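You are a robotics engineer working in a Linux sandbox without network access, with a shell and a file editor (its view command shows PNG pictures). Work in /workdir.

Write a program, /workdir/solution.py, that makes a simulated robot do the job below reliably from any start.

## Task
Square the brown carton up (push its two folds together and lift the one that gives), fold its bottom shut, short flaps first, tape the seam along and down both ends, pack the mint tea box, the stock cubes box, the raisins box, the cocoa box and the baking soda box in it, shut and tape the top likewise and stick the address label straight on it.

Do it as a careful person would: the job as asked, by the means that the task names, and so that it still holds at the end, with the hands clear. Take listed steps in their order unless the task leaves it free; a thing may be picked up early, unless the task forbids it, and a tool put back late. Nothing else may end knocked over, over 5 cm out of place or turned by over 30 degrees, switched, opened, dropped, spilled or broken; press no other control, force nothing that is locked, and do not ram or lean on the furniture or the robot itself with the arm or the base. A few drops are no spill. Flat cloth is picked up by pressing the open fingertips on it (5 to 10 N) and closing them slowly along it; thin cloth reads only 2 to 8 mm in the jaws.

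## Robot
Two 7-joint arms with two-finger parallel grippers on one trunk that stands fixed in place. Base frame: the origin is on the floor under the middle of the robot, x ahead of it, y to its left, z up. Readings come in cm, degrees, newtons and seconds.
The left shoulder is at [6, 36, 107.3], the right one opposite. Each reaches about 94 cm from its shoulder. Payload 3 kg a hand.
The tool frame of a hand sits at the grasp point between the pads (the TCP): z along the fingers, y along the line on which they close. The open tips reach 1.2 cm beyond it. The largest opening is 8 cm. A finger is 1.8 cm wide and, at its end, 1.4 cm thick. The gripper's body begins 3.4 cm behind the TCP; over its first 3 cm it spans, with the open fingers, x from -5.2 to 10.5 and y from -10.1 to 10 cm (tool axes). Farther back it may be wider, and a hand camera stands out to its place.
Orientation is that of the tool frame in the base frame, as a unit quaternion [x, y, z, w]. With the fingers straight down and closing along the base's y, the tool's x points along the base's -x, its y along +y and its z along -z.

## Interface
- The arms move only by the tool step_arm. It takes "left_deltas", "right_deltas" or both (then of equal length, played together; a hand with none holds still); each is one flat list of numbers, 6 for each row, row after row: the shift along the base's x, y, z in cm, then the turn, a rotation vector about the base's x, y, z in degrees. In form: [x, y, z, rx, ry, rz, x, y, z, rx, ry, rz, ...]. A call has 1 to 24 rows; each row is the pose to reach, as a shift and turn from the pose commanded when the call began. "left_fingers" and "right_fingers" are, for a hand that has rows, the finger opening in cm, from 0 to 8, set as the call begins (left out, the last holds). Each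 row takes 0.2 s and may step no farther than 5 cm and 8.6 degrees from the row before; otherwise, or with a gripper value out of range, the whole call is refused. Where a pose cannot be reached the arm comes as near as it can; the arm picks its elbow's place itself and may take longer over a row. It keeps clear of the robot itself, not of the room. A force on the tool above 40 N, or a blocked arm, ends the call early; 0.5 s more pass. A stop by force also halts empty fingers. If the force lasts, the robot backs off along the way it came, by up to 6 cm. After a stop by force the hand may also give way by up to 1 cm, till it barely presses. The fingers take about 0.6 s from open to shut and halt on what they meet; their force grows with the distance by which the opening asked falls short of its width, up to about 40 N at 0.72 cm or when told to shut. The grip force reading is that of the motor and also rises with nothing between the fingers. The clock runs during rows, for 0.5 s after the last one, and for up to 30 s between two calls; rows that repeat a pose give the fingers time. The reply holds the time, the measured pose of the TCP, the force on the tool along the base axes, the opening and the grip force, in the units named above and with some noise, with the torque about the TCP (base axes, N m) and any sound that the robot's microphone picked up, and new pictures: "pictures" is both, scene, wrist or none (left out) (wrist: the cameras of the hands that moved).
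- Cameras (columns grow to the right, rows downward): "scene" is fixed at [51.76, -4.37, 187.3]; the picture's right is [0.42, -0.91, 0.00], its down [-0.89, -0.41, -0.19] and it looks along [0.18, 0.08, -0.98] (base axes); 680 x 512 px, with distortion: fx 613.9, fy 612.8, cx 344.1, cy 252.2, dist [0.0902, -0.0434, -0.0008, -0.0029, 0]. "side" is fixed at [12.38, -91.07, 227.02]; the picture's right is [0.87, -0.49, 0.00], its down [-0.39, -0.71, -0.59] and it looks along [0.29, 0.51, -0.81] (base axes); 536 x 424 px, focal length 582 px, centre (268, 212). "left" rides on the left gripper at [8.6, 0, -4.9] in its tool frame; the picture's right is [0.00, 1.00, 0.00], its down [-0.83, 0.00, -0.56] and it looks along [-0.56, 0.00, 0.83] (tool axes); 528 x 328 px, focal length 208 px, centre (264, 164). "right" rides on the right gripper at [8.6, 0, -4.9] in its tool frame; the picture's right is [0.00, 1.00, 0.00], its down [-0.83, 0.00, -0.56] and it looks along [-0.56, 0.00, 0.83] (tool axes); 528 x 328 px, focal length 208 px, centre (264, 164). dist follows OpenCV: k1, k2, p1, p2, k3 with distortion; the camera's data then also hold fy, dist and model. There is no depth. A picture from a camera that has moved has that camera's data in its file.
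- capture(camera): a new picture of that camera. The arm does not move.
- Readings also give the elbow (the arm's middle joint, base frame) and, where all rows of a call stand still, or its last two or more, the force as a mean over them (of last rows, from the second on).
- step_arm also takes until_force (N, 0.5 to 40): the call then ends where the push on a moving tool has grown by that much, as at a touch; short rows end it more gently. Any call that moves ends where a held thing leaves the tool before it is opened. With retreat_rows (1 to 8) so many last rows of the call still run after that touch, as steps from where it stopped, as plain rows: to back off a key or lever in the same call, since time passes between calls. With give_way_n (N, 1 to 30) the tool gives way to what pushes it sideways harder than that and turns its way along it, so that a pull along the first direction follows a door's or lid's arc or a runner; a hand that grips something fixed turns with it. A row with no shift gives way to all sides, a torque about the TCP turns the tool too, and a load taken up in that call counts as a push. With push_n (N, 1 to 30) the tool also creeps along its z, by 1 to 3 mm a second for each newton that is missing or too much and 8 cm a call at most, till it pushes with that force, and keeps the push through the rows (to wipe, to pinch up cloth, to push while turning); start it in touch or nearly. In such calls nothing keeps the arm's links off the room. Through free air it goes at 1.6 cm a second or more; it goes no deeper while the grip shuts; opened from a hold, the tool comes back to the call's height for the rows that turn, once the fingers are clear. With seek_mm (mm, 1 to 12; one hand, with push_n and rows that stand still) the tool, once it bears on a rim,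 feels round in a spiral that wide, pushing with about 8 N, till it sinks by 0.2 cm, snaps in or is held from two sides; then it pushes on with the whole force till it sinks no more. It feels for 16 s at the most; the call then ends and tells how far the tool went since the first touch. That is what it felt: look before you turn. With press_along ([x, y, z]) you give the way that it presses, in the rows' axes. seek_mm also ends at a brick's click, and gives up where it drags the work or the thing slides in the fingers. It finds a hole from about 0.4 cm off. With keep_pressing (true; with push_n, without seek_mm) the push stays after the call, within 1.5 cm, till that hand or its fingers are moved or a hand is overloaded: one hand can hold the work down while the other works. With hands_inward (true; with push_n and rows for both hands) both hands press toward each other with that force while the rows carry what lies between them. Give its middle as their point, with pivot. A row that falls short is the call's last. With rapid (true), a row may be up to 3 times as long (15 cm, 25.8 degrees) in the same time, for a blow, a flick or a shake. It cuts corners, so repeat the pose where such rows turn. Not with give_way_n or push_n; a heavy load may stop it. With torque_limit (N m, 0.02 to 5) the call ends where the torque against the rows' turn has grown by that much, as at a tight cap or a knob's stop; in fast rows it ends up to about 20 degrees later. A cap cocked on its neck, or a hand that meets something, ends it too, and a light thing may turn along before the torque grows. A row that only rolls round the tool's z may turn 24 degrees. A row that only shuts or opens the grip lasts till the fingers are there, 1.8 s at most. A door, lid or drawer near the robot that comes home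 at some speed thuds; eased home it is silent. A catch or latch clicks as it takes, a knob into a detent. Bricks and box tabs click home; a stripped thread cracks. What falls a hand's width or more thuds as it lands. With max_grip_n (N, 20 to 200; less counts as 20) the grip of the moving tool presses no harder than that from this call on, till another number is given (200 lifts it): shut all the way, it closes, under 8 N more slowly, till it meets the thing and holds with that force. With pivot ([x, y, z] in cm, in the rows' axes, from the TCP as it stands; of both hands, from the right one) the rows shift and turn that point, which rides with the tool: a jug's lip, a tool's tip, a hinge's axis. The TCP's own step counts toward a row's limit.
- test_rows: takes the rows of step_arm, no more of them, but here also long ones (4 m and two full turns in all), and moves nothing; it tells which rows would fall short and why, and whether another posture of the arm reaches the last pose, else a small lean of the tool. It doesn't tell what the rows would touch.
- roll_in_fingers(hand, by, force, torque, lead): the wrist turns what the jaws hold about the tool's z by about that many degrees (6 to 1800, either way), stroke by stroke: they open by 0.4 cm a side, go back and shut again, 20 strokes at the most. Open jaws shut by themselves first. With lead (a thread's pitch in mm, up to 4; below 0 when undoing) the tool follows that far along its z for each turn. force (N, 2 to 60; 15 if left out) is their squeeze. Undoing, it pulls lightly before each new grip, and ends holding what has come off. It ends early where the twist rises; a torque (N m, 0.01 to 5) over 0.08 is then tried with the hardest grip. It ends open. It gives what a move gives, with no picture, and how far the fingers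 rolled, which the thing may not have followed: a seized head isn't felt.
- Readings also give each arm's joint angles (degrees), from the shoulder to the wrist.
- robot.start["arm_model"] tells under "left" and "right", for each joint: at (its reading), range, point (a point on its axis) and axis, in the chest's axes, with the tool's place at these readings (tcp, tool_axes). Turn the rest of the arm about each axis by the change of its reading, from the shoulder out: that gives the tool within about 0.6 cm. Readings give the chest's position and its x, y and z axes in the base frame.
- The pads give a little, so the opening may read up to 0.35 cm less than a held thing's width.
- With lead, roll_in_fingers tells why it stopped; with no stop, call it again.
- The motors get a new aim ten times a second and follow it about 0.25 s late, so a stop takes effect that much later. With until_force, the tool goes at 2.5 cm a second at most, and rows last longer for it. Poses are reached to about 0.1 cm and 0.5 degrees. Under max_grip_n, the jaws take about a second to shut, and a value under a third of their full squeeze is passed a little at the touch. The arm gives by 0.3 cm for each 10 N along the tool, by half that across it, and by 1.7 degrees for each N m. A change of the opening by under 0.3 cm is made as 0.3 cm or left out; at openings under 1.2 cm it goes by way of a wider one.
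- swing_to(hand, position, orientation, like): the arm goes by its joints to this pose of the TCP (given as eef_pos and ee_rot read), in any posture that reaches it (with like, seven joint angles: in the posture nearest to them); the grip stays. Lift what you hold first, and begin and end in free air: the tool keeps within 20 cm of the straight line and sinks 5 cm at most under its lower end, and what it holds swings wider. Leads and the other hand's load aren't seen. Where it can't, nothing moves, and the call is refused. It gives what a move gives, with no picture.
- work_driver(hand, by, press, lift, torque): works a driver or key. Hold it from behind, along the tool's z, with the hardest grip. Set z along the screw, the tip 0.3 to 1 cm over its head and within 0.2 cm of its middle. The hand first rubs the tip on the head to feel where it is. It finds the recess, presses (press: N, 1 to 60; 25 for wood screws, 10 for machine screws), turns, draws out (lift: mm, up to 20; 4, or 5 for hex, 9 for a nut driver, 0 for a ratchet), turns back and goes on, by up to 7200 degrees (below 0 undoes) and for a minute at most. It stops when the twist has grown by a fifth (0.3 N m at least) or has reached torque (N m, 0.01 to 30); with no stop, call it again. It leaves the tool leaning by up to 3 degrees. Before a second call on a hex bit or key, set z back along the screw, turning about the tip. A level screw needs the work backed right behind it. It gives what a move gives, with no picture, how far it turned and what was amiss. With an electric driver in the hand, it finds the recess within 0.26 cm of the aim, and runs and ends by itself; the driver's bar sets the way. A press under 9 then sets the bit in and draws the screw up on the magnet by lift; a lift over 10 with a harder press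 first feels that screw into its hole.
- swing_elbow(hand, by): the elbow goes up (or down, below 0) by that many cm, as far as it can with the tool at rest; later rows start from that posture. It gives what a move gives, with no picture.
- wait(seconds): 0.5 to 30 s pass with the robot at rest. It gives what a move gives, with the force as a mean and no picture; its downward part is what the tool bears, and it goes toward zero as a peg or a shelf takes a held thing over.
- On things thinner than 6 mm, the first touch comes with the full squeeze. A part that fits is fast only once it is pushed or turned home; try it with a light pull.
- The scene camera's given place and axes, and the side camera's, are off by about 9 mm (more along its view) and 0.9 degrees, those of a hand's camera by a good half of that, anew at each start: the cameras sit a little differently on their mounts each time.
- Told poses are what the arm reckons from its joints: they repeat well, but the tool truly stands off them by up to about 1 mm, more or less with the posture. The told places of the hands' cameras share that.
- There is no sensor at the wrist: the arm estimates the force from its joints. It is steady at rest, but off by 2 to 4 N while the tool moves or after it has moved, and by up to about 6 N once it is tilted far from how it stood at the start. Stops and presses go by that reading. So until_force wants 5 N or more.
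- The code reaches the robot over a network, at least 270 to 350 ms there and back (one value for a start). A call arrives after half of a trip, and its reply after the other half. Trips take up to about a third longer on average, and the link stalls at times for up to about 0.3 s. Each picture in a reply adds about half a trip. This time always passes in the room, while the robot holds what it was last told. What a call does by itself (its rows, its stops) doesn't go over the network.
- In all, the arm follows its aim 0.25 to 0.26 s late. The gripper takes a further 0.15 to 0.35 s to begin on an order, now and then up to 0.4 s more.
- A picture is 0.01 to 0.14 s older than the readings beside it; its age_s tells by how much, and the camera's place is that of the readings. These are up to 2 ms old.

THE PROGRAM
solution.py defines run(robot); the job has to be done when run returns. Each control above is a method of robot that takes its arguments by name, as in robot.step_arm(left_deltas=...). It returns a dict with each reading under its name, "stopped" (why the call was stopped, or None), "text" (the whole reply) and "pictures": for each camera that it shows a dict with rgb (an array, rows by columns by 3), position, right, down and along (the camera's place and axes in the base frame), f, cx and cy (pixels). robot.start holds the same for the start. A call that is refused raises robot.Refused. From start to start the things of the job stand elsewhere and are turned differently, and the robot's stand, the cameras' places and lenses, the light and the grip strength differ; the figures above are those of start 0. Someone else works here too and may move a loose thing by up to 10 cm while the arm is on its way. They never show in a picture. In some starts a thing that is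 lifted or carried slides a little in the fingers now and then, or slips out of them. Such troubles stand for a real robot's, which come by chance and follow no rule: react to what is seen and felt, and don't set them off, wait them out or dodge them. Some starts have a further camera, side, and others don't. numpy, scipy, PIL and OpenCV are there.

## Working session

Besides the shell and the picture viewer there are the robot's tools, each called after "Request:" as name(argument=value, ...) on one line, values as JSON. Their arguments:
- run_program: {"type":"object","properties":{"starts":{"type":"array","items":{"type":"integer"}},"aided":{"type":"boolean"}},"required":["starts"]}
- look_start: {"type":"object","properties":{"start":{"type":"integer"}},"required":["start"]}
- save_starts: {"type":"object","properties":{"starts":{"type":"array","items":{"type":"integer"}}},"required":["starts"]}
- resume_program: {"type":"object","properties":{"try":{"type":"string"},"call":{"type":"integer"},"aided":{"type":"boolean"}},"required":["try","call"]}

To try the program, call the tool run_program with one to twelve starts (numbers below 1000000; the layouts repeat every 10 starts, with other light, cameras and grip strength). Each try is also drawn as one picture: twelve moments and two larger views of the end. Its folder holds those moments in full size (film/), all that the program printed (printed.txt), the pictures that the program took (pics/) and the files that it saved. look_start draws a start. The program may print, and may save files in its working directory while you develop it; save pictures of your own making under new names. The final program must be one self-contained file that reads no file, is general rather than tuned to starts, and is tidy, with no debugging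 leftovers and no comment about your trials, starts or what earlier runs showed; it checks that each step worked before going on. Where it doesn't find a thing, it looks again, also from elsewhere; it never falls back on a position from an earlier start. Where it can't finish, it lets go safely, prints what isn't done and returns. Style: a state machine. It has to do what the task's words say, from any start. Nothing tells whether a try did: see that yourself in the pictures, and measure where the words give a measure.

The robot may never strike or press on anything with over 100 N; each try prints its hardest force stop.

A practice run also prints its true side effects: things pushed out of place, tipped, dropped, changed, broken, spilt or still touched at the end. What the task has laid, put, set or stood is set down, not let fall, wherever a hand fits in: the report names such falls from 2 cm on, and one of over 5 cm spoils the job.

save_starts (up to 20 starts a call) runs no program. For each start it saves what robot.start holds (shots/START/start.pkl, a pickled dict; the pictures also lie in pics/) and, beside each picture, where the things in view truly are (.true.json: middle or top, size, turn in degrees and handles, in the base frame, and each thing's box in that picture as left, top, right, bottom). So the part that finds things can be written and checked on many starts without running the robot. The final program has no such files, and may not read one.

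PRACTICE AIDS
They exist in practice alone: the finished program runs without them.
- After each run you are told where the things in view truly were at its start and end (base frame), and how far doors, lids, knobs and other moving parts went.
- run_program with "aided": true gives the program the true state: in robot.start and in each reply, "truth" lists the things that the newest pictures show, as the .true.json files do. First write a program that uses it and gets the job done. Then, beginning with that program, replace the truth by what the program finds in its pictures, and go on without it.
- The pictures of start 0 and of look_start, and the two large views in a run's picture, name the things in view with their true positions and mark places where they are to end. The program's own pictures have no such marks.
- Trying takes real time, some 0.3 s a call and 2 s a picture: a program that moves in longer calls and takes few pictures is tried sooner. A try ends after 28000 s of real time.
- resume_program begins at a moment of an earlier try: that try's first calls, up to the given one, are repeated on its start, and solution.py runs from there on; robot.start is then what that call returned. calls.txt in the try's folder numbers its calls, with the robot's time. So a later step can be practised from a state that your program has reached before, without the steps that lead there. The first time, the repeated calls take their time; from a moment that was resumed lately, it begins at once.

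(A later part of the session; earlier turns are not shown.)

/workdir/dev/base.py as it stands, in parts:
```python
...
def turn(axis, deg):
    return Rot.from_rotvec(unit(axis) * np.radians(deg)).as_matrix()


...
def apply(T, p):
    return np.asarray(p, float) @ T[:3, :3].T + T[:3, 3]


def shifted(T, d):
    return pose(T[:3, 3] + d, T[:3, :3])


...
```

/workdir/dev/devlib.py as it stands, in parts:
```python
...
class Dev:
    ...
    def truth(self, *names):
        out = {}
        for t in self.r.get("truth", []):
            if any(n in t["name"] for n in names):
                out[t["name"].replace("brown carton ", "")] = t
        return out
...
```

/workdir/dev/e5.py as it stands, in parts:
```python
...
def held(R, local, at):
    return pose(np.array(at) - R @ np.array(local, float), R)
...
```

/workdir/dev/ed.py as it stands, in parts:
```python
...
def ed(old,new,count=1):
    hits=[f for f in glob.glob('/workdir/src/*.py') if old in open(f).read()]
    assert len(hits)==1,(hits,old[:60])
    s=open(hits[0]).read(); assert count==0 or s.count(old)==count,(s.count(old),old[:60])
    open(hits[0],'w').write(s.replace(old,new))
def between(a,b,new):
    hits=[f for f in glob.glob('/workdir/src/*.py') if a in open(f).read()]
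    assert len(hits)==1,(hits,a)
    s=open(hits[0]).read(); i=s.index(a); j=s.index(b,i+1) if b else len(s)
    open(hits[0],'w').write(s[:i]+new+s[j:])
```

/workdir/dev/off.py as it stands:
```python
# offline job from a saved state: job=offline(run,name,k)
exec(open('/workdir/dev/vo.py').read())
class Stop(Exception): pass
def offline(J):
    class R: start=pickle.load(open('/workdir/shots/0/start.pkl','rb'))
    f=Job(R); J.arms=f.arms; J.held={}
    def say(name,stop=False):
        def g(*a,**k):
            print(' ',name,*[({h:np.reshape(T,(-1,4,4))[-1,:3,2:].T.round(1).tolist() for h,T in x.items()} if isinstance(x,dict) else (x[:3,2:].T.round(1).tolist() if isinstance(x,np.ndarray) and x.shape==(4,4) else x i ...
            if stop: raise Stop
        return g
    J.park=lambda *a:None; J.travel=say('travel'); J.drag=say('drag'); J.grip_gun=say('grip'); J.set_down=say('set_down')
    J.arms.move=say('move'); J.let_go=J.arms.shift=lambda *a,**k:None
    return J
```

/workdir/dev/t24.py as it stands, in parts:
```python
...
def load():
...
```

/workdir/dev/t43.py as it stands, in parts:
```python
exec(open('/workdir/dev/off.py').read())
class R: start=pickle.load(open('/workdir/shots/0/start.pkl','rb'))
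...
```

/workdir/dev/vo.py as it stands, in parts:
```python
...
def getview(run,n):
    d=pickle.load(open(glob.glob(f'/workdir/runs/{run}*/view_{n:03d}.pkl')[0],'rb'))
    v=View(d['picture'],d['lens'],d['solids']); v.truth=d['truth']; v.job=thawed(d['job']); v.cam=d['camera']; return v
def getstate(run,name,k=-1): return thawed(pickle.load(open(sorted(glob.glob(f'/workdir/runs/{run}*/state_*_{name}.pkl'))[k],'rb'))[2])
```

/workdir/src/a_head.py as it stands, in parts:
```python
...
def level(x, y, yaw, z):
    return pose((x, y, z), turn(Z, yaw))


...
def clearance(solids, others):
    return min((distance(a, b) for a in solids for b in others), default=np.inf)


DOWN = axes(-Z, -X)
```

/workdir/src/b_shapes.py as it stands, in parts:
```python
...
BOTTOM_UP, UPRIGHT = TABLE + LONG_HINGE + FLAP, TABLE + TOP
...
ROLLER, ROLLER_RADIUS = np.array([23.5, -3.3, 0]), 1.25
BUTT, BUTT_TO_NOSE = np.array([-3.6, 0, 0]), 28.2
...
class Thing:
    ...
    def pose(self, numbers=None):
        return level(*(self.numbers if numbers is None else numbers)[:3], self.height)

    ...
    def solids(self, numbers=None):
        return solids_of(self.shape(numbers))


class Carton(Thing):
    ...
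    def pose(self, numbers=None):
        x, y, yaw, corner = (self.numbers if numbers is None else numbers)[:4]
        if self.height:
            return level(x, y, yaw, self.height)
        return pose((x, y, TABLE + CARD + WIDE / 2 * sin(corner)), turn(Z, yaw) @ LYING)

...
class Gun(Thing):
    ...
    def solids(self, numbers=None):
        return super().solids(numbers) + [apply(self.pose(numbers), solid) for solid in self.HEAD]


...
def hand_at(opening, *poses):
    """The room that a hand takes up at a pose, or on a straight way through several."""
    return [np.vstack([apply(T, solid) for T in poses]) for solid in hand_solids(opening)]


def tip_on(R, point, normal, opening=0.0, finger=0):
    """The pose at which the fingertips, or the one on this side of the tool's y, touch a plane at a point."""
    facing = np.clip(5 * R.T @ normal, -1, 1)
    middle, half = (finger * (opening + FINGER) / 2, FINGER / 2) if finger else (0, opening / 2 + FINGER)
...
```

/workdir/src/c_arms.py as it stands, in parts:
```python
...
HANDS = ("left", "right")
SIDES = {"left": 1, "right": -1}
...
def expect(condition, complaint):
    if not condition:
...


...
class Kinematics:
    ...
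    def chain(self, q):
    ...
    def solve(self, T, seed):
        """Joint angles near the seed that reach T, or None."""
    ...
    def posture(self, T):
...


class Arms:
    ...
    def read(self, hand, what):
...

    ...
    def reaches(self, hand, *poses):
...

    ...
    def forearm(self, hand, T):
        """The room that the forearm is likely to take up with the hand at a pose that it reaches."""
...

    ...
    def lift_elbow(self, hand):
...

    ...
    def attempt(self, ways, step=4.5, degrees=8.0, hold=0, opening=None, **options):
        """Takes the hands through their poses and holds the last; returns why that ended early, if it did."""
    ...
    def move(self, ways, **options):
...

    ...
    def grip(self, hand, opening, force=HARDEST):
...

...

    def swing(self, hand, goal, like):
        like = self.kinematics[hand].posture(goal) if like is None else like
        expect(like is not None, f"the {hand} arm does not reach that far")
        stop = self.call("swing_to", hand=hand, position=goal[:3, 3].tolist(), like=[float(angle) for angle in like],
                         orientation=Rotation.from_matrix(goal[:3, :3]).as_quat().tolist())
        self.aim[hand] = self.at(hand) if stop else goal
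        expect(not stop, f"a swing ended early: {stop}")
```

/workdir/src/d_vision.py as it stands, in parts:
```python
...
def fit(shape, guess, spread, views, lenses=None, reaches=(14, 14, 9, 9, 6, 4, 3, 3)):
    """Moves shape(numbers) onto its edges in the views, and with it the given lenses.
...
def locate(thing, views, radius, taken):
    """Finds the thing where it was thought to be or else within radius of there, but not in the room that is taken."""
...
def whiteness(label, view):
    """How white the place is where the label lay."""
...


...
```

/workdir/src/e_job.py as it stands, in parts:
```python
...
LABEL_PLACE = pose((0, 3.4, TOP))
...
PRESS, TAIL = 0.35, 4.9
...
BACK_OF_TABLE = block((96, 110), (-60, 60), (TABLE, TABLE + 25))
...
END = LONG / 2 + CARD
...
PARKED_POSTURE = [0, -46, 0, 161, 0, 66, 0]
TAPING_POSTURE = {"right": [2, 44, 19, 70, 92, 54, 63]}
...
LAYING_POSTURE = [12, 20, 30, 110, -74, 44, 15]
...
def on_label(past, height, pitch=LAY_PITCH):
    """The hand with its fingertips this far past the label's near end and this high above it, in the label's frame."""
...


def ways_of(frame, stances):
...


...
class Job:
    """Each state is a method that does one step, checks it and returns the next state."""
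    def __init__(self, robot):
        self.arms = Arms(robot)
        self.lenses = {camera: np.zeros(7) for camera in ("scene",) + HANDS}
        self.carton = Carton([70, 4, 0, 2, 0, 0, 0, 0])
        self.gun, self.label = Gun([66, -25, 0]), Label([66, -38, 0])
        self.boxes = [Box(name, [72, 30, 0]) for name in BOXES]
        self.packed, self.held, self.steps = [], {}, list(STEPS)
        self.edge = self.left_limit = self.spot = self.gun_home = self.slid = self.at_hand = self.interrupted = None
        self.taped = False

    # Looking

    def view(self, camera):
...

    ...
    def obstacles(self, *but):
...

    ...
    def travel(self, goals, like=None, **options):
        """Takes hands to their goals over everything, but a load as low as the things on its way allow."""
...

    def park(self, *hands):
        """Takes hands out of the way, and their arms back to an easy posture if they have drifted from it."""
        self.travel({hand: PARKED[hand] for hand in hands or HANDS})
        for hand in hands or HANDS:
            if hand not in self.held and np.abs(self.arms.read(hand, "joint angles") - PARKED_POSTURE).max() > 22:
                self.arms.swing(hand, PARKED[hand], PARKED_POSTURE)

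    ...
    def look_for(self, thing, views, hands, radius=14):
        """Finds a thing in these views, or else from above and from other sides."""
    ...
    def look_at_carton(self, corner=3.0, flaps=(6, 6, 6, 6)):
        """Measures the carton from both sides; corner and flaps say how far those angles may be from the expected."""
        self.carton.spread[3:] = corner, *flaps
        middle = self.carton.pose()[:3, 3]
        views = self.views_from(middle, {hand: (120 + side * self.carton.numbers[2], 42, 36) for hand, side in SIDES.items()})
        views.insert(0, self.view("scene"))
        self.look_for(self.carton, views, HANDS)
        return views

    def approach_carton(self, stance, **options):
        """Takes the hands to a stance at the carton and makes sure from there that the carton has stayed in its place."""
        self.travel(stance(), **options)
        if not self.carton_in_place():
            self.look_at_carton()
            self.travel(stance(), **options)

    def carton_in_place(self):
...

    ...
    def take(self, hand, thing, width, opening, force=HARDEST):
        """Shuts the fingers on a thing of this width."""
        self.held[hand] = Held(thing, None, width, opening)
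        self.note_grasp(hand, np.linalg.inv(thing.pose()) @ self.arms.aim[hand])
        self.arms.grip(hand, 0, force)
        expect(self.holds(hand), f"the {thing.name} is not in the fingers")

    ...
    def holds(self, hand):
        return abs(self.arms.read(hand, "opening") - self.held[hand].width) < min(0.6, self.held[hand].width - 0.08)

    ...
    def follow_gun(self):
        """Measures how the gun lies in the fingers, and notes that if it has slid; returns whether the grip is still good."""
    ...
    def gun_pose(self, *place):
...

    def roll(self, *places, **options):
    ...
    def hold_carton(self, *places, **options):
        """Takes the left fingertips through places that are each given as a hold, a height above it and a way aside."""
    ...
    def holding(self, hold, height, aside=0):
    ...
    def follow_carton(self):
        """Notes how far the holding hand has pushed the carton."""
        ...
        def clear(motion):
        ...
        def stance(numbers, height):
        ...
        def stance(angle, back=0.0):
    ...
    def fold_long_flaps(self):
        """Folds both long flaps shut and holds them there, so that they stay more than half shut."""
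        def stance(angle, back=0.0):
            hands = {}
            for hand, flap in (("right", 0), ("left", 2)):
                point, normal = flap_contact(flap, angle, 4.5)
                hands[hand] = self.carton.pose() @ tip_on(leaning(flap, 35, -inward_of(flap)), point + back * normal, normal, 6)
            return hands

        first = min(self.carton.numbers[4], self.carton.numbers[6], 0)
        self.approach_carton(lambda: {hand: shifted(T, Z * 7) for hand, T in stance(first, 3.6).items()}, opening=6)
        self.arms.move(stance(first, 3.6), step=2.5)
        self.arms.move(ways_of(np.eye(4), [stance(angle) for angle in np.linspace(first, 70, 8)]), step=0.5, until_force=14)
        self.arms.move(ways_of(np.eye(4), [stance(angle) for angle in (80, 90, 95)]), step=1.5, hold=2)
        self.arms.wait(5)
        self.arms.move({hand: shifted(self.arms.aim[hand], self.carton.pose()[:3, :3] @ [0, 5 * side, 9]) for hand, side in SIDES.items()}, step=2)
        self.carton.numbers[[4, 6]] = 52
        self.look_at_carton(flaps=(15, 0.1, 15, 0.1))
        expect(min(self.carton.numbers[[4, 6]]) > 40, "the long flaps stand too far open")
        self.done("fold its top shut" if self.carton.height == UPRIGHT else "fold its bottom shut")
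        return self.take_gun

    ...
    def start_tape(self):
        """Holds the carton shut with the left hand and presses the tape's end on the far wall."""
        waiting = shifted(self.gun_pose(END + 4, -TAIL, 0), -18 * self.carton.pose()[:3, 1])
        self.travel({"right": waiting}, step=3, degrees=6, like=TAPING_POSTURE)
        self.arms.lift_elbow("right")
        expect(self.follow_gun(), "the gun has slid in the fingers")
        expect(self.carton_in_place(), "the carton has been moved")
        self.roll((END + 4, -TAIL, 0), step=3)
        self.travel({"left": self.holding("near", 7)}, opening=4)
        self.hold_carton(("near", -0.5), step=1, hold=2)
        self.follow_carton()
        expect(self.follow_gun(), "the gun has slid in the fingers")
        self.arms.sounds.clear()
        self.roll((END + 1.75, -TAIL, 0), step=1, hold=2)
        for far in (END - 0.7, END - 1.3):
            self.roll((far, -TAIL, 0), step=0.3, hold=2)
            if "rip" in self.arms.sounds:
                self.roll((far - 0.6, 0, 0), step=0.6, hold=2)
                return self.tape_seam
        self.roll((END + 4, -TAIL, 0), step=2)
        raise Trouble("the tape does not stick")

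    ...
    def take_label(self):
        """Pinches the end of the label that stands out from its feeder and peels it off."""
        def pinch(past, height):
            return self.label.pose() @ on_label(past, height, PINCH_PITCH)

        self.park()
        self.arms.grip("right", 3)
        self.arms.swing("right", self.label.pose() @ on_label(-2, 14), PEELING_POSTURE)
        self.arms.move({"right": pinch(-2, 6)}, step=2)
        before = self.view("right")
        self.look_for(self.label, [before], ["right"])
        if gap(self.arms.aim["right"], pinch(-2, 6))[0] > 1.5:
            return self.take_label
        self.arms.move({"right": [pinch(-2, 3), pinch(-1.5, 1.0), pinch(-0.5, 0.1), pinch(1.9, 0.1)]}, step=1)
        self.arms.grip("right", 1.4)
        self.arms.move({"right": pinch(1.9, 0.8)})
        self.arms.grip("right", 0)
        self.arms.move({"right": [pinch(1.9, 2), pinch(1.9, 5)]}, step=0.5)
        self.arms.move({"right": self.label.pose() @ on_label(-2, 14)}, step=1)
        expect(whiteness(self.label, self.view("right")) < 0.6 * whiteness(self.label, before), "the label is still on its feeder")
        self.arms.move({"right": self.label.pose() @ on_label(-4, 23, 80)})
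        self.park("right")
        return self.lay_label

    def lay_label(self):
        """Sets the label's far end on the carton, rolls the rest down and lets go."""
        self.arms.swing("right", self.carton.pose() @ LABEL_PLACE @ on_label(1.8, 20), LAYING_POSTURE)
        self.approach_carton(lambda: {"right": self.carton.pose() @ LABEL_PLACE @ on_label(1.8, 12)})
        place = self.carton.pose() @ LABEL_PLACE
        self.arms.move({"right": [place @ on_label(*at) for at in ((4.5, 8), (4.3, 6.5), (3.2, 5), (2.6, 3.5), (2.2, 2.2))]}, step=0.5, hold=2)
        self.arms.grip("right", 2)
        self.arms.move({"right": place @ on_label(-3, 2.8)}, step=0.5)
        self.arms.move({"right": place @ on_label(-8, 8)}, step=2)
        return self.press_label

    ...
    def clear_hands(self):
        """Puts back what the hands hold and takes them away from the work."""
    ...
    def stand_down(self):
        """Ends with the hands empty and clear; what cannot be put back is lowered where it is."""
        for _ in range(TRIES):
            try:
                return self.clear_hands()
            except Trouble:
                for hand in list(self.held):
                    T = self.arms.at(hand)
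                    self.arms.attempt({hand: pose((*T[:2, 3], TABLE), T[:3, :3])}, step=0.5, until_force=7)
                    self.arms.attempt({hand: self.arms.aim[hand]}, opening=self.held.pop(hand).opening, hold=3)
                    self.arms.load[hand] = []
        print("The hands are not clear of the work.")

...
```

```bash
cd /workdir; cp -r src /tmp/src_098; cat dev/ed.py; cat > /tmp/e1.py <<'E'
import sys; sys.path.insert(0,'/workdir/dev')
from ed import *
ed('''    def swing(self, hand, goal, like):''','''    def bend(self, hand, posture):
        """Takes the hand along the way that it goes when the joints turn evenly to this posture."""
        start = self.read(hand, "joint angles")
        first, *way = (self.kinematics[hand].chain(np.radians(q))[0] for q in np.linspace(start, posture, 16))
        self.move({hand: [T @ np.linalg.inv(first) @ self.aim[hand] for T in way]}, step=3, degrees=6)

    def swing(self, hand, goal, like):''')
between('''        self.arms.grip("right", 1.4)
''','''        place = self.carton.pose() @ LABEL_PLACE
        self.arms.move({"right": [place''','''        self.arms.grip("right", 1.4)
        self.arms.attempt({"right": pinch(1.9, 0.8)})
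        self.arms.grip("right", 0)
        self.arms.attempt({"right": [pinch(1.9, 2), pinch(1.9, 5)]}, step=0.5)
        self.arms.attempt({"right": self.label.pose() @ on_label(-2, 14)}, step=1)
        self.peeled = whiteness(self.label, self.view("right")) < 0.6 * whiteness(self.label, before)
        expect(self.peeled, "the label is still on its feeder")
        return self.lay_label

    def lay_label(self):
        """Sets the label's far end on the carton, rolls the rest down and lets go."""
        self.straighten_wrist("right")
        self.arms.bend("right", self.arms.kinematics["right"].nearest(self.carton.pose() @ LABEL_PLACE @ on_label(1.8, 20), LAYING_POSTURE))
        self.approach_carton(lambda: {"right": self.carton.pose() @ LABEL_PLACE @ on_label(1.8, 12)})
''')
ed('''        self.arms.grip("right", 2)
        self.arms.move({"right": place @ on_label(-3, 2.8)}, step=0.5)''','''        self.arms.grip("right", 2)
        self.peeled = False
        self.arms.move({"right": place @ on_label(-3, 2.8)}, step=0.5)''')
ed("        self.taped = False\n\n    # Looking","        self.taped = self.peeled = False\n\n    # Looking")
ed('''    def park(self, *hands):
        """Takes hands out of the way, and their arms back to an easy posture if they have drifted from it."""
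''','''    def straighten_wrist(self, hand):
        """Brings a wrist that is bent backward through the straight by turning only the arm's three hinges."""
        q = self.arms.read(hand, "joint angles")
        if q[5] < 0:
            self.travel({hand: self.arms.aim[hand]})
            self.arms.bend(hand, np.where(np.arange(7) % 2, PARKED_POSTURE, q))

    def park(self, *hands):
        """Takes hands out of the way, and their arms back to an easy posture if they have drifted from it."""
''')
E
python3 /tmp/e1.py; sed -n '/def take_label/,/def press_label/p' src/e_job.py
```

```text
import glob
def ed(old,new,count=1):
    hits=[f for f in glob.glob('/workdir/src/*.py') if old in open(f).read()]
    assert len(hits)==1,(hits,old[:60])
    s=open(hits[0]).read(); assert count==0 or s.count(old)==count,(s.count(old),old[:60])
    open(hits[0],'w').write(s.replace(old,new))
def between(a,b,new):
    hits=[f for f in glob.glob('/workdir/src/*.py') if a in open(f).read()]
    assert len(hits)==1,(hits,a)
    s=open(hits[0]).read(); i=s.index(a); j=s.index(b,i+1) if b else len(s)
    open(hits[0],'w').write(s[:i]+new+s[j:])
    def take_label(self):
        """Pinches the end of the label that stands out from its feeder and peels it off."""
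        def pinch(past, height):
            return self.label.pose() @ on_label(past, height, PINCH_PITCH)

        self.park()
        self.arms.grip("right", 3)
        self.arms.swing("right", self.label.pose() @ on_label(-2, 14), PEELING_POSTURE)
        self.arms.move({"right": pinch(-2, 6)}, step=2)
        before = self.view("right")
        self.look_for(self.label, [before], ["right"])
        if gap(self.arms.aim["right"], pinch(-2, 6))[0] > 1.5:
            return self.take_label
        self.arms.move({"right": [pinch(-2, 3), pinch(-1.5, 1.0), pinch(-0.5, 0.1), pinch(1.9, 0.1)]}, step=1)
        self.arms.grip("right", 1.4)
        self.arms.attempt({"right": pinch(1.9, 0.8)})
        self.arms.grip("right", 0)
        self.arms.attempt({"right": [pinch(1.9, 2), pinch(1.9, 5)]}, step=0.5)
        self.arms.attempt({"right": self.label.pose() @ on_label(-2, 14)}, step=1)
        self.peeled = whiteness(self.label, self.view("right")) < 0.6 * whiteness(self.label, before)
        expect(self.peeled, "the label is still on its feeder")
        return self.lay_label

    def lay_label(self):
        """Sets the label's far end on the carton, rolls the rest down and lets go."""
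        self.straighten_wrist("right")
        self.arms.bend("right", self.arms.kinematics["right"].nearest(self.carton.pose() @ LABEL_PLACE @ on_label(1.8, 20), LAYING_POSTURE))
        self.approach_carton(lambda: {"right": self.carton.pose() @ LABEL_PLACE @ on_label(1.8, 12)})
        place = self.carton.pose() @ LABEL_PLACE
        self.arms.move({"right": [place @ on_label(*at) for at in ((4.5, 8), (4.3, 6.5), (3.2, 5), (2.6, 3.5), (2.2, 2.2))]}, step=0.5, hold=2)
        self.arms.grip("right", 2)
        self.peeled = False
        self.arms.move({"right": place @ on_label(-3, 2.8)}, step=0.5)
        self.arms.move({"right": place @ on_label(-8, 8)}, step=2)
        return self.press_label

    def press_label(self):
```

```bash
cd /workdir; cat > /tmp/e2.py <<'E'
import sys; sys.path.insert(0,'/workdir/dev')
from ed import *
between('''    def bend(self, hand, posture):''','''    def swing(self''','''    def bend(self, hand, goal, like):
        """Takes the hand to a goal as the joints would: elbow and wrist first, so that the wrist may pass through the straight."""
        arm, start = self.kinematics[hand], self.read(hand, "joint angles")
        end = arm.solve(goal, like)
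        expect(end is not None, f"the {hand} arm does not reach that far")
        between = np.where(np.isin(range(7), (3, 5)), end, start)
        first, *way = (arm.chain(np.radians(q))[0] for q in [*np.linspace(start, between, 12), *np.linspace(between, end, 12)[1:]])
        self.move({hand: [T @ np.linalg.inv(first) @ self.aim[hand] for T in way] + [goal]}, step=3, degrees=7)

''')
between('''    def straighten_wrist(self''','''    def park(self''','')
between('''        self.straighten_wrist("right")''','''        self.approach_carton(lambda: {"right": self.carton.pose() @ LABEL_PLACE''','''        self.arms.bend("right", self.carton.pose() @ LABEL_PLACE @ on_label(1.8, 20), LAYING_POSTURE)
''')
ed('''        self.arms.attempt({"right": [pinch(1.9, 2), pinch(1.9, 5)]}, step=0.5)
        self.arms.attempt({"right": self.label.pose() @ on_label(-2, 14)}, step=1)''','''        self.arms.move({"right": [pinch(1.9, 2), pinch(1.9, 5)]}, step=0.5)
        self.arms.move({"right": self.label.pose() @ on_label(-2, 14)}, step=1)''')
# long flaps
ed('''        self.approach_carton(lambda: {hand: shifted(T, Z * 7) for hand, T in stance(first, 3.6).items()}, opening=6)
        self.arms.move(stance(first, 3.6), step=2.5)
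''','''        self.approach_carton(lambda: outside(7), opening=6)
        self.arms.move(ways_of(np.eye(4), [outside(0), stance(first, 3.6)]), step=2)
''')
ed('''        first = min(self.carton.numbers[4], self.carton.numbers[6], 0)
''','''        def outside(up):
            return {hand: shifted(T, self.carton.pose()[:3, :3] @ [0, -SIDES[hand] * first / 17, up]) for hand, T in stance(first, 3.6).items()}

        first = min(self.carton.numbers[4], self.carton.numbers[6], 0)
''')
# holds
ed('''        expect(self.holds(hand), f"the {thing.name} is not in the fingers")''','''        expect(self.holds(hand) and self.arms.read(hand, "opening") < width + 0.6, f"the {thing.name} is not in the fingers")''')
ed('''        return abs(self.arms.read(hand, "opening") - self.held[hand].width) < min(0.6, self.held[hand].width - 0.08)''','''        return self.arms.read(hand, "opening") > max(self.held[hand].width / 2, self.held[hand].width - 2) - 0.1''')
E
python3 /tmp/e2.py; cat > dev/t44.py <<'E'
exec(open('/workdir/dev/off.py').read())
class R: start=pickle.load(open('/workdir/shots/0/start.pkl','rb'))
J=Job(R); K=J.arms.kinematics['right']
for q in ([36,14,-29,141,14,-14,-90],[-45,7,16,147,-59,-21,-57],[-16,-4,24,165,10,-23,-92],[20,4,-14,154,29,-20,-105],[7,-3,-26,162,-30,-23,-77],[0,-46,0,161,0,66,0]):
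  for c in ((61,4.5,-12),(67.6,-2.4,-8)):
    goal=level(*c,UPRIGHT)@LABEL_PLACE@on_label(1.8,20); end=K.solve(goal,LAYING_POSTURE); start=np.array(q,float)
    b=np.where(np.isin(range(7),(3,5)),end,start)
    W=[K.chain(np.radians(x))[0] for x in [*np.linspace(start,b,12),*np.linspace(b,end,12)[1:]]]
    print(q,end.round(),'mid',W[11][:3,3].round(),'lowest tip',min(apply(T,11*Z)[2] for T in W).round(1),'lowest hand',min(np.vstack(hand_at(0,T))[:,2].min() for T in W).round(1),'y',min(T[1,3] for T in W).round(),'x',max(T[0,3] for T in W).round())
E
python3 dev/t44.py; grep -h "o=" runs/098_start4[1-5]/log.txt | grep -B0 "right_fingers=0.0" | head -12 | sed -E 's/ [FMq]=\[[^]]*\]//g' | cut -c1-150
```

```text
[36, 14, -29, 141, 14, -14, -90] [ 16.  19.  35. 106. -64.  53.   9.] mid [ 69. -25. 106.] lowest tip 87.8 lowest hand 91.9 y -33.0 x 70.0
[36, 14, -29, 141, 14, -14, -90] [  8.  17.  32. 110. -65.  41.  -0.] mid [ 72. -26. 106.] lowest tip 87.9 lowest hand 91.9 y -33.0 x 72.0
[-45, 7, 16, 147, -59, -21, -57] [ 16.  19.  35. 106. -64.  53.   9.] mid [ 59. -77. 117.] lowest tip 88.2 lowest hand 92.2 y -77.0 x 74.0
[-45, 7, 16, 147, -59, -21, -57] [  8.  17.  32. 110. -65.  41.  -0.] mid [ 62. -74. 115.] lowest tip 88.2 lowest hand 92.2 y -74.0 x 74.0
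[-16, -4, 24, 165, 10, -23, -92] [ 16.  19.  35. 106. -64.  53.   9.] mid [ 67. -25. 124.] lowest tip 87.8 lowest hand 91.7 y -33.0 x 67.0
[-16, -4, 24, 165, 10, -23, -92] [  8.  17.  32. 110. -65.  41.  -0.] mid [ 69. -25. 124.] lowest tip 87.8 lowest hand 91.7 y -33.0 x 69.0
[20, 4, -14, 154, 29, -20, -105] [ 16.  19.  35. 106. -64.  53.   9.] mid [ 69. -24. 117.] lowest tip 87.4 lowest hand 91.6 y -38.0 x 69.0
[20, 4, -14, 154, 29, -20, -105] [  8.  17.  32. 110. -65.  41.  -0.] mid [ 71. -26. 116.] lowest tip 87.4 lowest hand 91.6 y -38.0 x 71.0
[7, -3, -26, 162, -30, -23, -77] [ 16.  19.  35. 106. -64.  53.   9.] mid [ 63. -62. 124.] lowest tip 88.7 lowest hand 92.4 y -62.0 x 71.0
[7, -3, -26, 162, -30, -23, -77] [  8.  17.  32. 110. -65.  41.  -0.] mid [ 66. -61. 124.] lowest tip 88.7 lowest hand 92.4 y -61.0 x 73.0
[0, -46, 0, 161, 0, 66, 0] [ 16.  19.  35. 106. -64.  53.   9.] mid [ 41. -36. 161.] lowest tip 94.6 lowest hand 101.1 y -36.0 x 62.0
[0, -46, 0, 161, 0, 66, 0] [  8.  17.  32. 110. -65.  41.  -0.] mid [ 42. -36. 163.] lowest tip 94.6 lowest hand 101.1 y -36.0 x 66.0
#25 step_arm left_fingers=0.0 right_fingers=0.0 t=49.1 |l n=14 p=[69.  19.4 84.1] o=0.0 |r n=14 p=[68.9 -3.6 84.3] o=0.0 
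--
#35 step_arm left_fingers=4.0 right_fingers=0.0 t=66.6 |l n=19 p=[60.7 30.5 83.3] o=4.01 |r n=19 p=[ 60.9 -11.   83.4] o=0.0 
--
#60 step_arm right_fingers=0.0 t=132.3 |r n=4 p=[50.8  3.7 89.5] o=0.31 
--
#97 step_arm right_fingers=0.0 t=220.0 |r n=4 p=[ 67.  -18.5  76. ] o=2.18 
--
#170 step_arm right_fingers=0.0 left_fingers=0.0 t=378.1 |l n=4 p=[63.5  8.6 96.9] o=0.0 |r n=4 p=[62.1 -0.4 96.9] o=0.0 
--
#177 step_arm right_fingers=0.0 t=397.4 |r n=15 p=[70.8  2.7 96.6] o=0.0 
--
```

```bash
cd /workdir; cat > /tmp/e3.py <<'E'
import sys; sys.path.insert(0,'/workdir/dev')
from ed import *
ed('''self.arms.read(hand, "opening") < width + 0.6, f"the''','''abs(self.arms.read(hand, "opening") - width) < 0.6, f"the''')
between('''        waiting = shifted(self.gun_pose(END + 4, -TAIL, 0)''','''        self.arms.sounds.clear()
        self.roll((END + 1.75''','''        waiting = shifted(self.gun_pose(END + 4, UPRIGHT - self.carton.height - TAIL, 0), -18 * self.carton.pose()[:3, 1])
        self.travel({"right": waiting}, step=3, degrees=6, like=TAPING_POSTURE)
        self.arms.lift_elbow("right")
        expect(self.carton_in_place(), "the carton has been moved")
        self.travel({"left": self.holding("near", 7)}, opening=4)
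        self.hold_carton(("near", -0.5), step=1, hold=2)
        self.follow_carton()
        expect(self.follow_gun(), "the gun has slid in the fingers")
        self.roll((END + 4, -TAIL, 0), step=2)
        expect(self.follow_gun(), "the gun has slid in the fingers")
''')
ed('''        self.look_for(self.carton, views, HANDS)
        return views
''','''        self.look_for(self.carton, views, HANDS)
        for flap in (4, 6) if flaps[0] >= 15 else ():
            now = self.carton.numbers
            fits = [fit(self.carton.shape, np.r_[now[:flap], angle, now[flap + 1:]], self.carton.spread, views)
                    for angle in (now[flap], -55, -20, 15, 50)]
            self.carton.numbers = max(fits, key=lambda fitted: fitted[1] + 0.04 * (fitted is fits[0]))[0]
        return views
''')
ed('''            try:
                return self.clear_hands()
''','''            try:
                if self.peeled:
                    self.peeled = False
                    self.travel({"right": self.label.pose() @ on_label(2, 6, 0)})
                    self.arms.grip("right", 3)
                return self.clear_hands()
''')
E
python3 /tmp/e3.py; cat > dev/t45.py <<'E'
exec(open('/workdir/dev/off.py').read())
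import re
# replay look_at_carton flap scans on recorded triples
for run in sys.argv[1:]:
    log=open(glob.glob(f'/workdir/runs/{run}*/log.txt')[0]).read().split('\n'); st=None
    for i,l in enumerate(log):
        if l.startswith('== '): st=l[3:]
        if st in('fold_long_flaps','recover','check_tape') and 'camera=scene' in l and 'camera=right' in log[i-1] and 'camera=left' in log[i-2]:
            n=int(l.split()[0][1:]); vs=[getview(run,k) for k in (n,n-2,n-1)]; C=vs[0].job.carton
            if not C.height: continue
            locate(C,vs,14,[]); b=C.numbers.copy(); t0=time.time(); S=[]
            for flap in (4,6):
                now=C.numbers
                fits=[fit(C.shape,np.r_[now[:flap],a,now[flap+1:]],C.spread,vs) for a in (now[flap],-55,-20,15,50)]
                C.numbers=max(fits,key=lambda f:f[1]+0.04*(f is fits[0]))[0]; S.append([round(f[1],2) for f in fits])
            w='top' if C.height==UPRIGHT else 'bottom'
            print(run,n,st[:7],b[[4,6]].round(),C.numbers[[4,6]].round(),'true',[round(vs[0].truth.get(f'brown carton {s} {w} flap',{}).get('now',999)) for s in('back','front')],np.array(S).tolist(),round(time.time()-t0,1))
E
python3 dev/t45.py 098_start43 098_start41 098_start49
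```

```text
098_start43 91 fold_lo [53. 53.] [53. 53.] true [51, 51] [[0.9, 0.64, 0.66, 0.77, 0.9], [0.9, 0.63, 0.63, 0.75, 0.9]] 1.9
098_start43 157 check_t [85. 87.] [85. 87.] true [90, 90] [[0.9, 0.64, 0.64, 0.73, 0.89], [0.9, 0.69, 0.67, 0.75, 0.89]] 1.8
098_start43 318 recover [-51. -60.] [ 20. -60.] true [18, -60] [[0.75, 0.75, 0.74, 0.88, 0.79], [0.87, 0.87, 0.72, 0.71, 0.66]] 1.8
098_start43 337 recover [-51. -59.] [ 20. -59.] true [18, -60] [[0.74, 0.74, 0.85, 0.87, 0.86], [0.87, 0.87, 0.69, 0.69, 0.68]] 1.8
098_start43 356 recover [-54. -62.] [ 20. -62.] true [18, -63] [[0.71, 0.71, 0.88, 0.87, 0.77], [0.87, 0.87, 0.68, 0.69, 0.67]] 1.7
098_start43 376 recover [-67. -55.] [ 20. -55.] true [19, -56] [[0.7, 0.7, 0.91, 0.91, 0.77], [0.91, 0.91, 0.91, 0.79, 0.77]] 1.9
098_start43 396 recover [-55. -62.] [ 20. -62.] true [18, -64] [[0.7, 0.7, 0.68, 0.85, 0.74], [0.85, 0.85, 0.86, 0.68, 0.65]] 1.8
098_start43 416 recover [-69. -59.] [ 22. -59.] true [21, -60] [[0.68, 0.68, 0.71, 0.9, 0.77], [0.89, 0.89, 0.89, 0.77, 0.79]] 1.7
098_start41 91 fold_lo [53. 53.] [53. 53.] true [51, 51] [[0.82, 0.66, 0.67, 0.69, 0.82], [0.82, 0.54, 0.55, 0.69, 0.82]] 1.9
098_start41 143 check_t [89. 88.] [86. 88.] true [90, 90] [[0.83, 0.72, 0.71, 0.71, 0.82], [0.83, 0.53, 0.53, 0.54, 0.77]] 1.7
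098_start41 360 fold_lo [53. 53.] [53. 53.] true [51, 51] [[0.95, 0.78, 0.83, 0.95, 0.95], [0.95, 0.68, 0.69, 0.81, 0.95]] 1.8
098_start41 429 check_t [86. 84.] [86. 84.] true [90, 90] [[0.87, 0.75, 0.75, 0.8, 0.82], [0.85, 0.64, 0.65, 0.77, 0.82]] 1.7
098_start49 81 fold_lo [52. 52.] [52. 52.] true [51, 50] [[0.93, 0.63, 0.67, 0.78, 0.93], [0.93, 0.69, 0.69, 0.77, 0.93]] 1.7
098_start49 147 check_t [90. 88.] [89. 88.] true [90, 90] [[0.87, 0.65, 0.66, 0.76, 0.88], [0.87, 0.69, 0.68, 0.73, 0.87]] 1.9
098_start49 345 fold_lo [52. 53.] [51. 53.] true [51, 51] [[0.93, 0.71, 0.82, 0.83, 0.93], [0.93, 0.74, 0.79, 0.8, 0.93]] 1.7
098_start49 412 check_t [87. 85.] [86. 84.] true [90, 90] [[0.88, 0.74, 0.74, 0.83, 0.82], [0.89, 0.75, 0.77, 0.76, 0.88]] 1.9
098_start49 436 recover [86. 84.] [86. 84.] true [90, 90] [[0.88, 0.72, 0.72, 0.81, 0.81], [0.88, 0.78, 0.8, 0.8, 0.88]] 1.7
098_start49 458 recover [86. 85.] [86. 84.] true [90, 90] [[0.89, 0.72, 0.73, 0.8, 0.89], [0.89, 0.79, 0.81, 0.81, 0.88]] 1.7
098_start49 573 recover [86. 84.] [86. 84.] true [90, 90] [[0.87, 0.72, 0.72, 0.81, 0.82], [0.87, 0.76, 0.78, 0.78, 0.87]] 1.7
098_start49 580 recover [86. 84.] [86. 84.] true [90, 90] [[0.86, 0.72, 0.72, 0.8, 0.87], [0.87, 0.75, 0.78, 0.78, 0.86]] 1.7
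098_start49 587 recover [87. 84.] [87. 84.] true [90, 90] [[0.89, 0.72, 0.73, 0.81, 0.82], [0.89, 0.75, 0.78, 0.78, 0.87]] 1.8
098_start49 594 recover [86. 84.] [86. 84.] true [90, 90] [[0.87, 0.72, 0.71, 0.81, 0.87], [0.87, 0.76, 0.79, 0.79, 0.87]] 1.7
```

```bash
cd /workdir; cat > dev/t42.py <<'E'
exec(open('/workdir/dev/off.py').read())
for run,k in (('098_start40',1),('098_start47',2)):
    J=offline(getstate(run,'recover',k)); g=J.gun; print(run,g.numbers,J.carton.numbers,'home',J.gun_home,'edge',J.edge)
    others=J.obstacles(g)+[BACK_OF_TABLE]
    print('clear',clearance(g.solids(),J.carton.solids()),clearance(g.solids(),[BACK_OF_TABLE]))
    top=apply(g.pose(),(12,1.4,0)); top[2]=apply(g.pose(),g.corners[:60])[:,2].max()
    print('top',top,'butt',apply(g.pose(),BUTT),'roller',apply(g.pose(),ROLLER))
    for p in (top,top-1.5*X-0.6*Y):
      for lean, side in itertools.product((0, 15, 28, 40, 50,60), (0, 22, -22, 45, -45, 68)):
        T = tip_on(turn(Z, side) @ turn(Y, -lean) @ DOWN, p, Z, 0)
        if J.arms.reaches('right',T):
            U=shifted(T,15*Z)
            print(lean,side,J.arms.reaches('right',U),'hand/carton',round(clearance(hand_at(0,T),J.carton.solids()),1),'back',round(clearance(hand_at(0,T),[BACK_OF_TABLE]),1),'forearm',round(clearance([J.arms.forearm('right',T)],others),1),end=' | ')
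      print()
E
python3 dev/t42.py | cut -c1-1500
```

```text
098_start40 [ 89.79   4.21 270.86 -20.44 270.67  -0.05] [ 66.47  -1.23  -8.85  88.    53.46 100.39  51.4   89.77] home [ 70.96 -23.41  -3.66] edge 56.25
clear 8.620344129378777 2.925502591872797
top [89.98 -7.52 84.89] butt [89.74  7.58 76.06] roller [ 90.07 -16.66  88.61]
40 0 True hand/carton 0.0 back 4.6 forearm 0.0 | 40 22 True hand/carton 0.1 back 2.9 forearm 0.0 | 40 -22 True hand/carton 0.0 back 2.9 forearm 0.0 | 40 45 True hand/carton 0.1 back 0.0 forearm 0.3 | 50 0 True hand/carton 0.0 back 4.8 forearm 0.0 | 50 22 True hand/carton 0.0 back 3.7 forearm 0.0 | 50 -22 True hand/carton 0.0 back 3.7 forearm 0.0 | 50 45 True hand/carton 0.0 back 0.0 forearm 0.0 | 50 68 True hand/carton 1.5 back 0.0 forearm 4.6 | 60 0 True hand/carton 0.0 back 5.1 forearm 0.0 | 60 22 True hand/carton 0.0 back 4.6 forearm 0.0 | 60 -22 True hand/carton 0.0 back 4.6 forearm 0.0 | 60 45 True hand/carton 0.0 back 0.6 forearm 0.0 | 60 68 True hand/carton 1.5 back 0.0 forearm 5.1 | 
28 0 True hand/carton 0.0 back 4.8 forearm 0.0 | 28 22 True hand/carton 0.9 back 3.3 forearm 0.0 | 28 45 True hand/carton 0.0 back 0.0 forearm 1.7 | 40 0 True hand/carton 0.0 back 6.1 forearm 0.0 | 40 22 True hand/carton 0.0 back 4.4 forearm 0.0 | 40 -22 True hand/carton 0.0 back 4.4 forearm 0.0 | 40 45 True hand/carton 0.0 back 0.8 forearm 0.8 | 40 68 True hand/carton 0.3 back 0.0 forearm 5.3 | 50 0 True hand/carton 0.0 back 6.3 forearm 0.0 | 50 22 True hand/carton 0.0 back 5.2 forearm 0.0 | 50 -22 True hand/carton 0.0 back 5.2 forearm 0.0 | 50 45 True hand/carton 0.0 back 1.5 forearm 0.2 | 50 68 True hand/carton 0.3 back 0.0 forearm 5.2 | 60 0 True hand/carton 0.0 back 6.6 forearm 0.0 | 60 22 True hand/carton 0.0 back 6.1 forearm 0.0 | 60 -22 True hand/carton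 0.0 back 6.1 forearm 0.0 | 60 45 True hand/carton 0.0 back 2.1 forearm 0.0 | 60 68 True hand/carton 0.3 back 0.0 forearm 5.7 | 
098_start47 [ 93.19  -3.25 192.39 -20.58 269.34  -0.06] [66.01  3.55  6.89 93.3  54.54 94.96 53.45 79.97] home [ 69.26 -24.36  -1.23] edge 56.25
clear 0.6251848217348795 0.0
top [81.73 -5.75 84.88] butt [96.48 -2.53 76.01] roller [72.84 -7.76 88.63]
15 0 True hand/carton 2.2 back 9.8 forearm 9.6 | 15 22 True hand/carton 0.4 back 8.9 forearm 10.2 | 15 -22 True hand/carton 1.2 back 8.9 forearm 9.4 | 15 45 True hand/carton 1.4 back 5.9 forearm 11.3 | 15 -45 False hand/carton 0.0 back 5.9 forearm 9.8 | 15 68 True hand/carton 2.9 back 4.2 forearm 12.7 | 28 0 True hand/carton 0.9 back 11.5 forearm 5.5 | 28 22 True hand/carton 0.0 back 10.0 forearm 6.9 | 28 -22 True hand/carton 0.0 back 10.0 forearm 5.6 | 28 45 True hand/carton 1.7 back 6.7 forearm 9.8 | 28 -45 True hand/carton 0.0 back 6.7 forearm 6.5 | 28 68 True hand/carton 3.1 back 4.6 forearm 12.9 | 40 0 True hand/carton 0.0 back 12.8 forearm 1.1 | 40 22 True hand/carton 0.0 back 11.1 forearm 3.5 | 40 -22 True hand/carton 0.0 back 11.1 forearm 1.7 | 40 45 True hand/carton 1.4 back 7.6 forearm 8.9 | 40 -45 True hand/carton 0.0 back 7.6 forearm 3.2 | 40 68 True hand/carton 3.1 back 5.1 forearm 13.1 | 50 0 True hand/carton 0.0 back 13.0 forearm 0.0 | 50 22 True hand/carton 0.0 back 12.0 forearm 1.3 | 50 -22 True hand/carton 0.0 back 12.0 forearm 0.0 | 50 45 True hand/carton 1.0 back 8.2 forearm 7.9 | 50 -45 True hand/carton 0.0 back 8.2 forearm 0.2 | 50 68 True hand/carton 3.2 back 5.4 forearm 12.8 | 60 0 True hand/carton 0.0 back 13.3 forearm 0.0 | 60 22 True hand/carton 0.0 back 12.8 forearm 0.0 | 60 -22 True hand/carton 0.0 back 12.8 forearm 0.0 | 60 45 True hand/carton 0.5 back 8.8 forearm 7.1 |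 60 -45 True hand/carton 0.0 back 8.8 forearm 0.0 | 60 68 True hand/carton 3.1
0 0 False hand/carton 1.2 back 10.6 forearm 13.0 | 0 22 False hand/carton 0.7 back 9.2 forearm 13.0 | 0 -22 False hand/carton 2.5 back 9.2 forearm 13.0 | 0 45 False hand/carton 1.0 back 6.4 forearm 13.0 | 0 -45 False hand/carton 2.2 back 6.4 forearm 13.0 | 0 68 False hand/carton 2.3 back 5.2 forearm 13.0 | 15 0 True hand/carton 0.8 back 11.3 forearm 9.6 | 15 22 True hand/carton 0.6 back 10.4 forearm 10.2 | 15 -22 True hand/carton 1.4 back 10.4 forearm 9.5 | 15 45 True hand/carton 1.6 back 7.4 forearm 11.4 | 15 -45 True hand/carton 0.0 back 7.4 forearm 9.8 | 15 68 True hand/carton 2.1 back 5.7 forearm 12.8 | 28 0 True hand/carton 0.0 back 13.0 forearm 5.5 | 28 22 True hand/carton 0.3 back 11.5 forearm 6.9 | 28 -22 True hand/carton 0.0 back 11.5 forearm 5.7 | 28 45 True hand/carton 2.0 back 8.2 forearm 10.0 | 28 -45 True hand/carton 0.0 back 8.2 forearm 6.5 | 28 68 True hand/carton 2.4 back 6.1 forearm 13.2 | 40 0 True hand/carton 0.0 back 14.3 forearm 1.4 | 40 22 True hand/carton 0.0 back 12.6 forearm 3.7 | 40 -22 True hand/carton 0.0 back 12.6 forearm 1.8 | 40 45 True hand/carton 1.6 back 9.0 forearm 9.3 | 40 -45 True hand/carton 0.0 back 9.0 forearm 3.3 | 40 68 True hand/carton 2.7 back 6.6 forearm 13.4 | 50 0 True hand/carton 0.0 back 14.5 forearm 0.0 | 50 22 True hand/carton 0.0 back 13.5 forearm 1.6 | 50 -22 True hand/carton 0.0 back 13.5 forearm 0.0 | 50 45 True hand/carton 1.2 back 9.7 forearm 8.3 | 50 -45 True hand/carton 0.0 back 9.7 forearm 0.3 | 50 68 True hand/cart
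```

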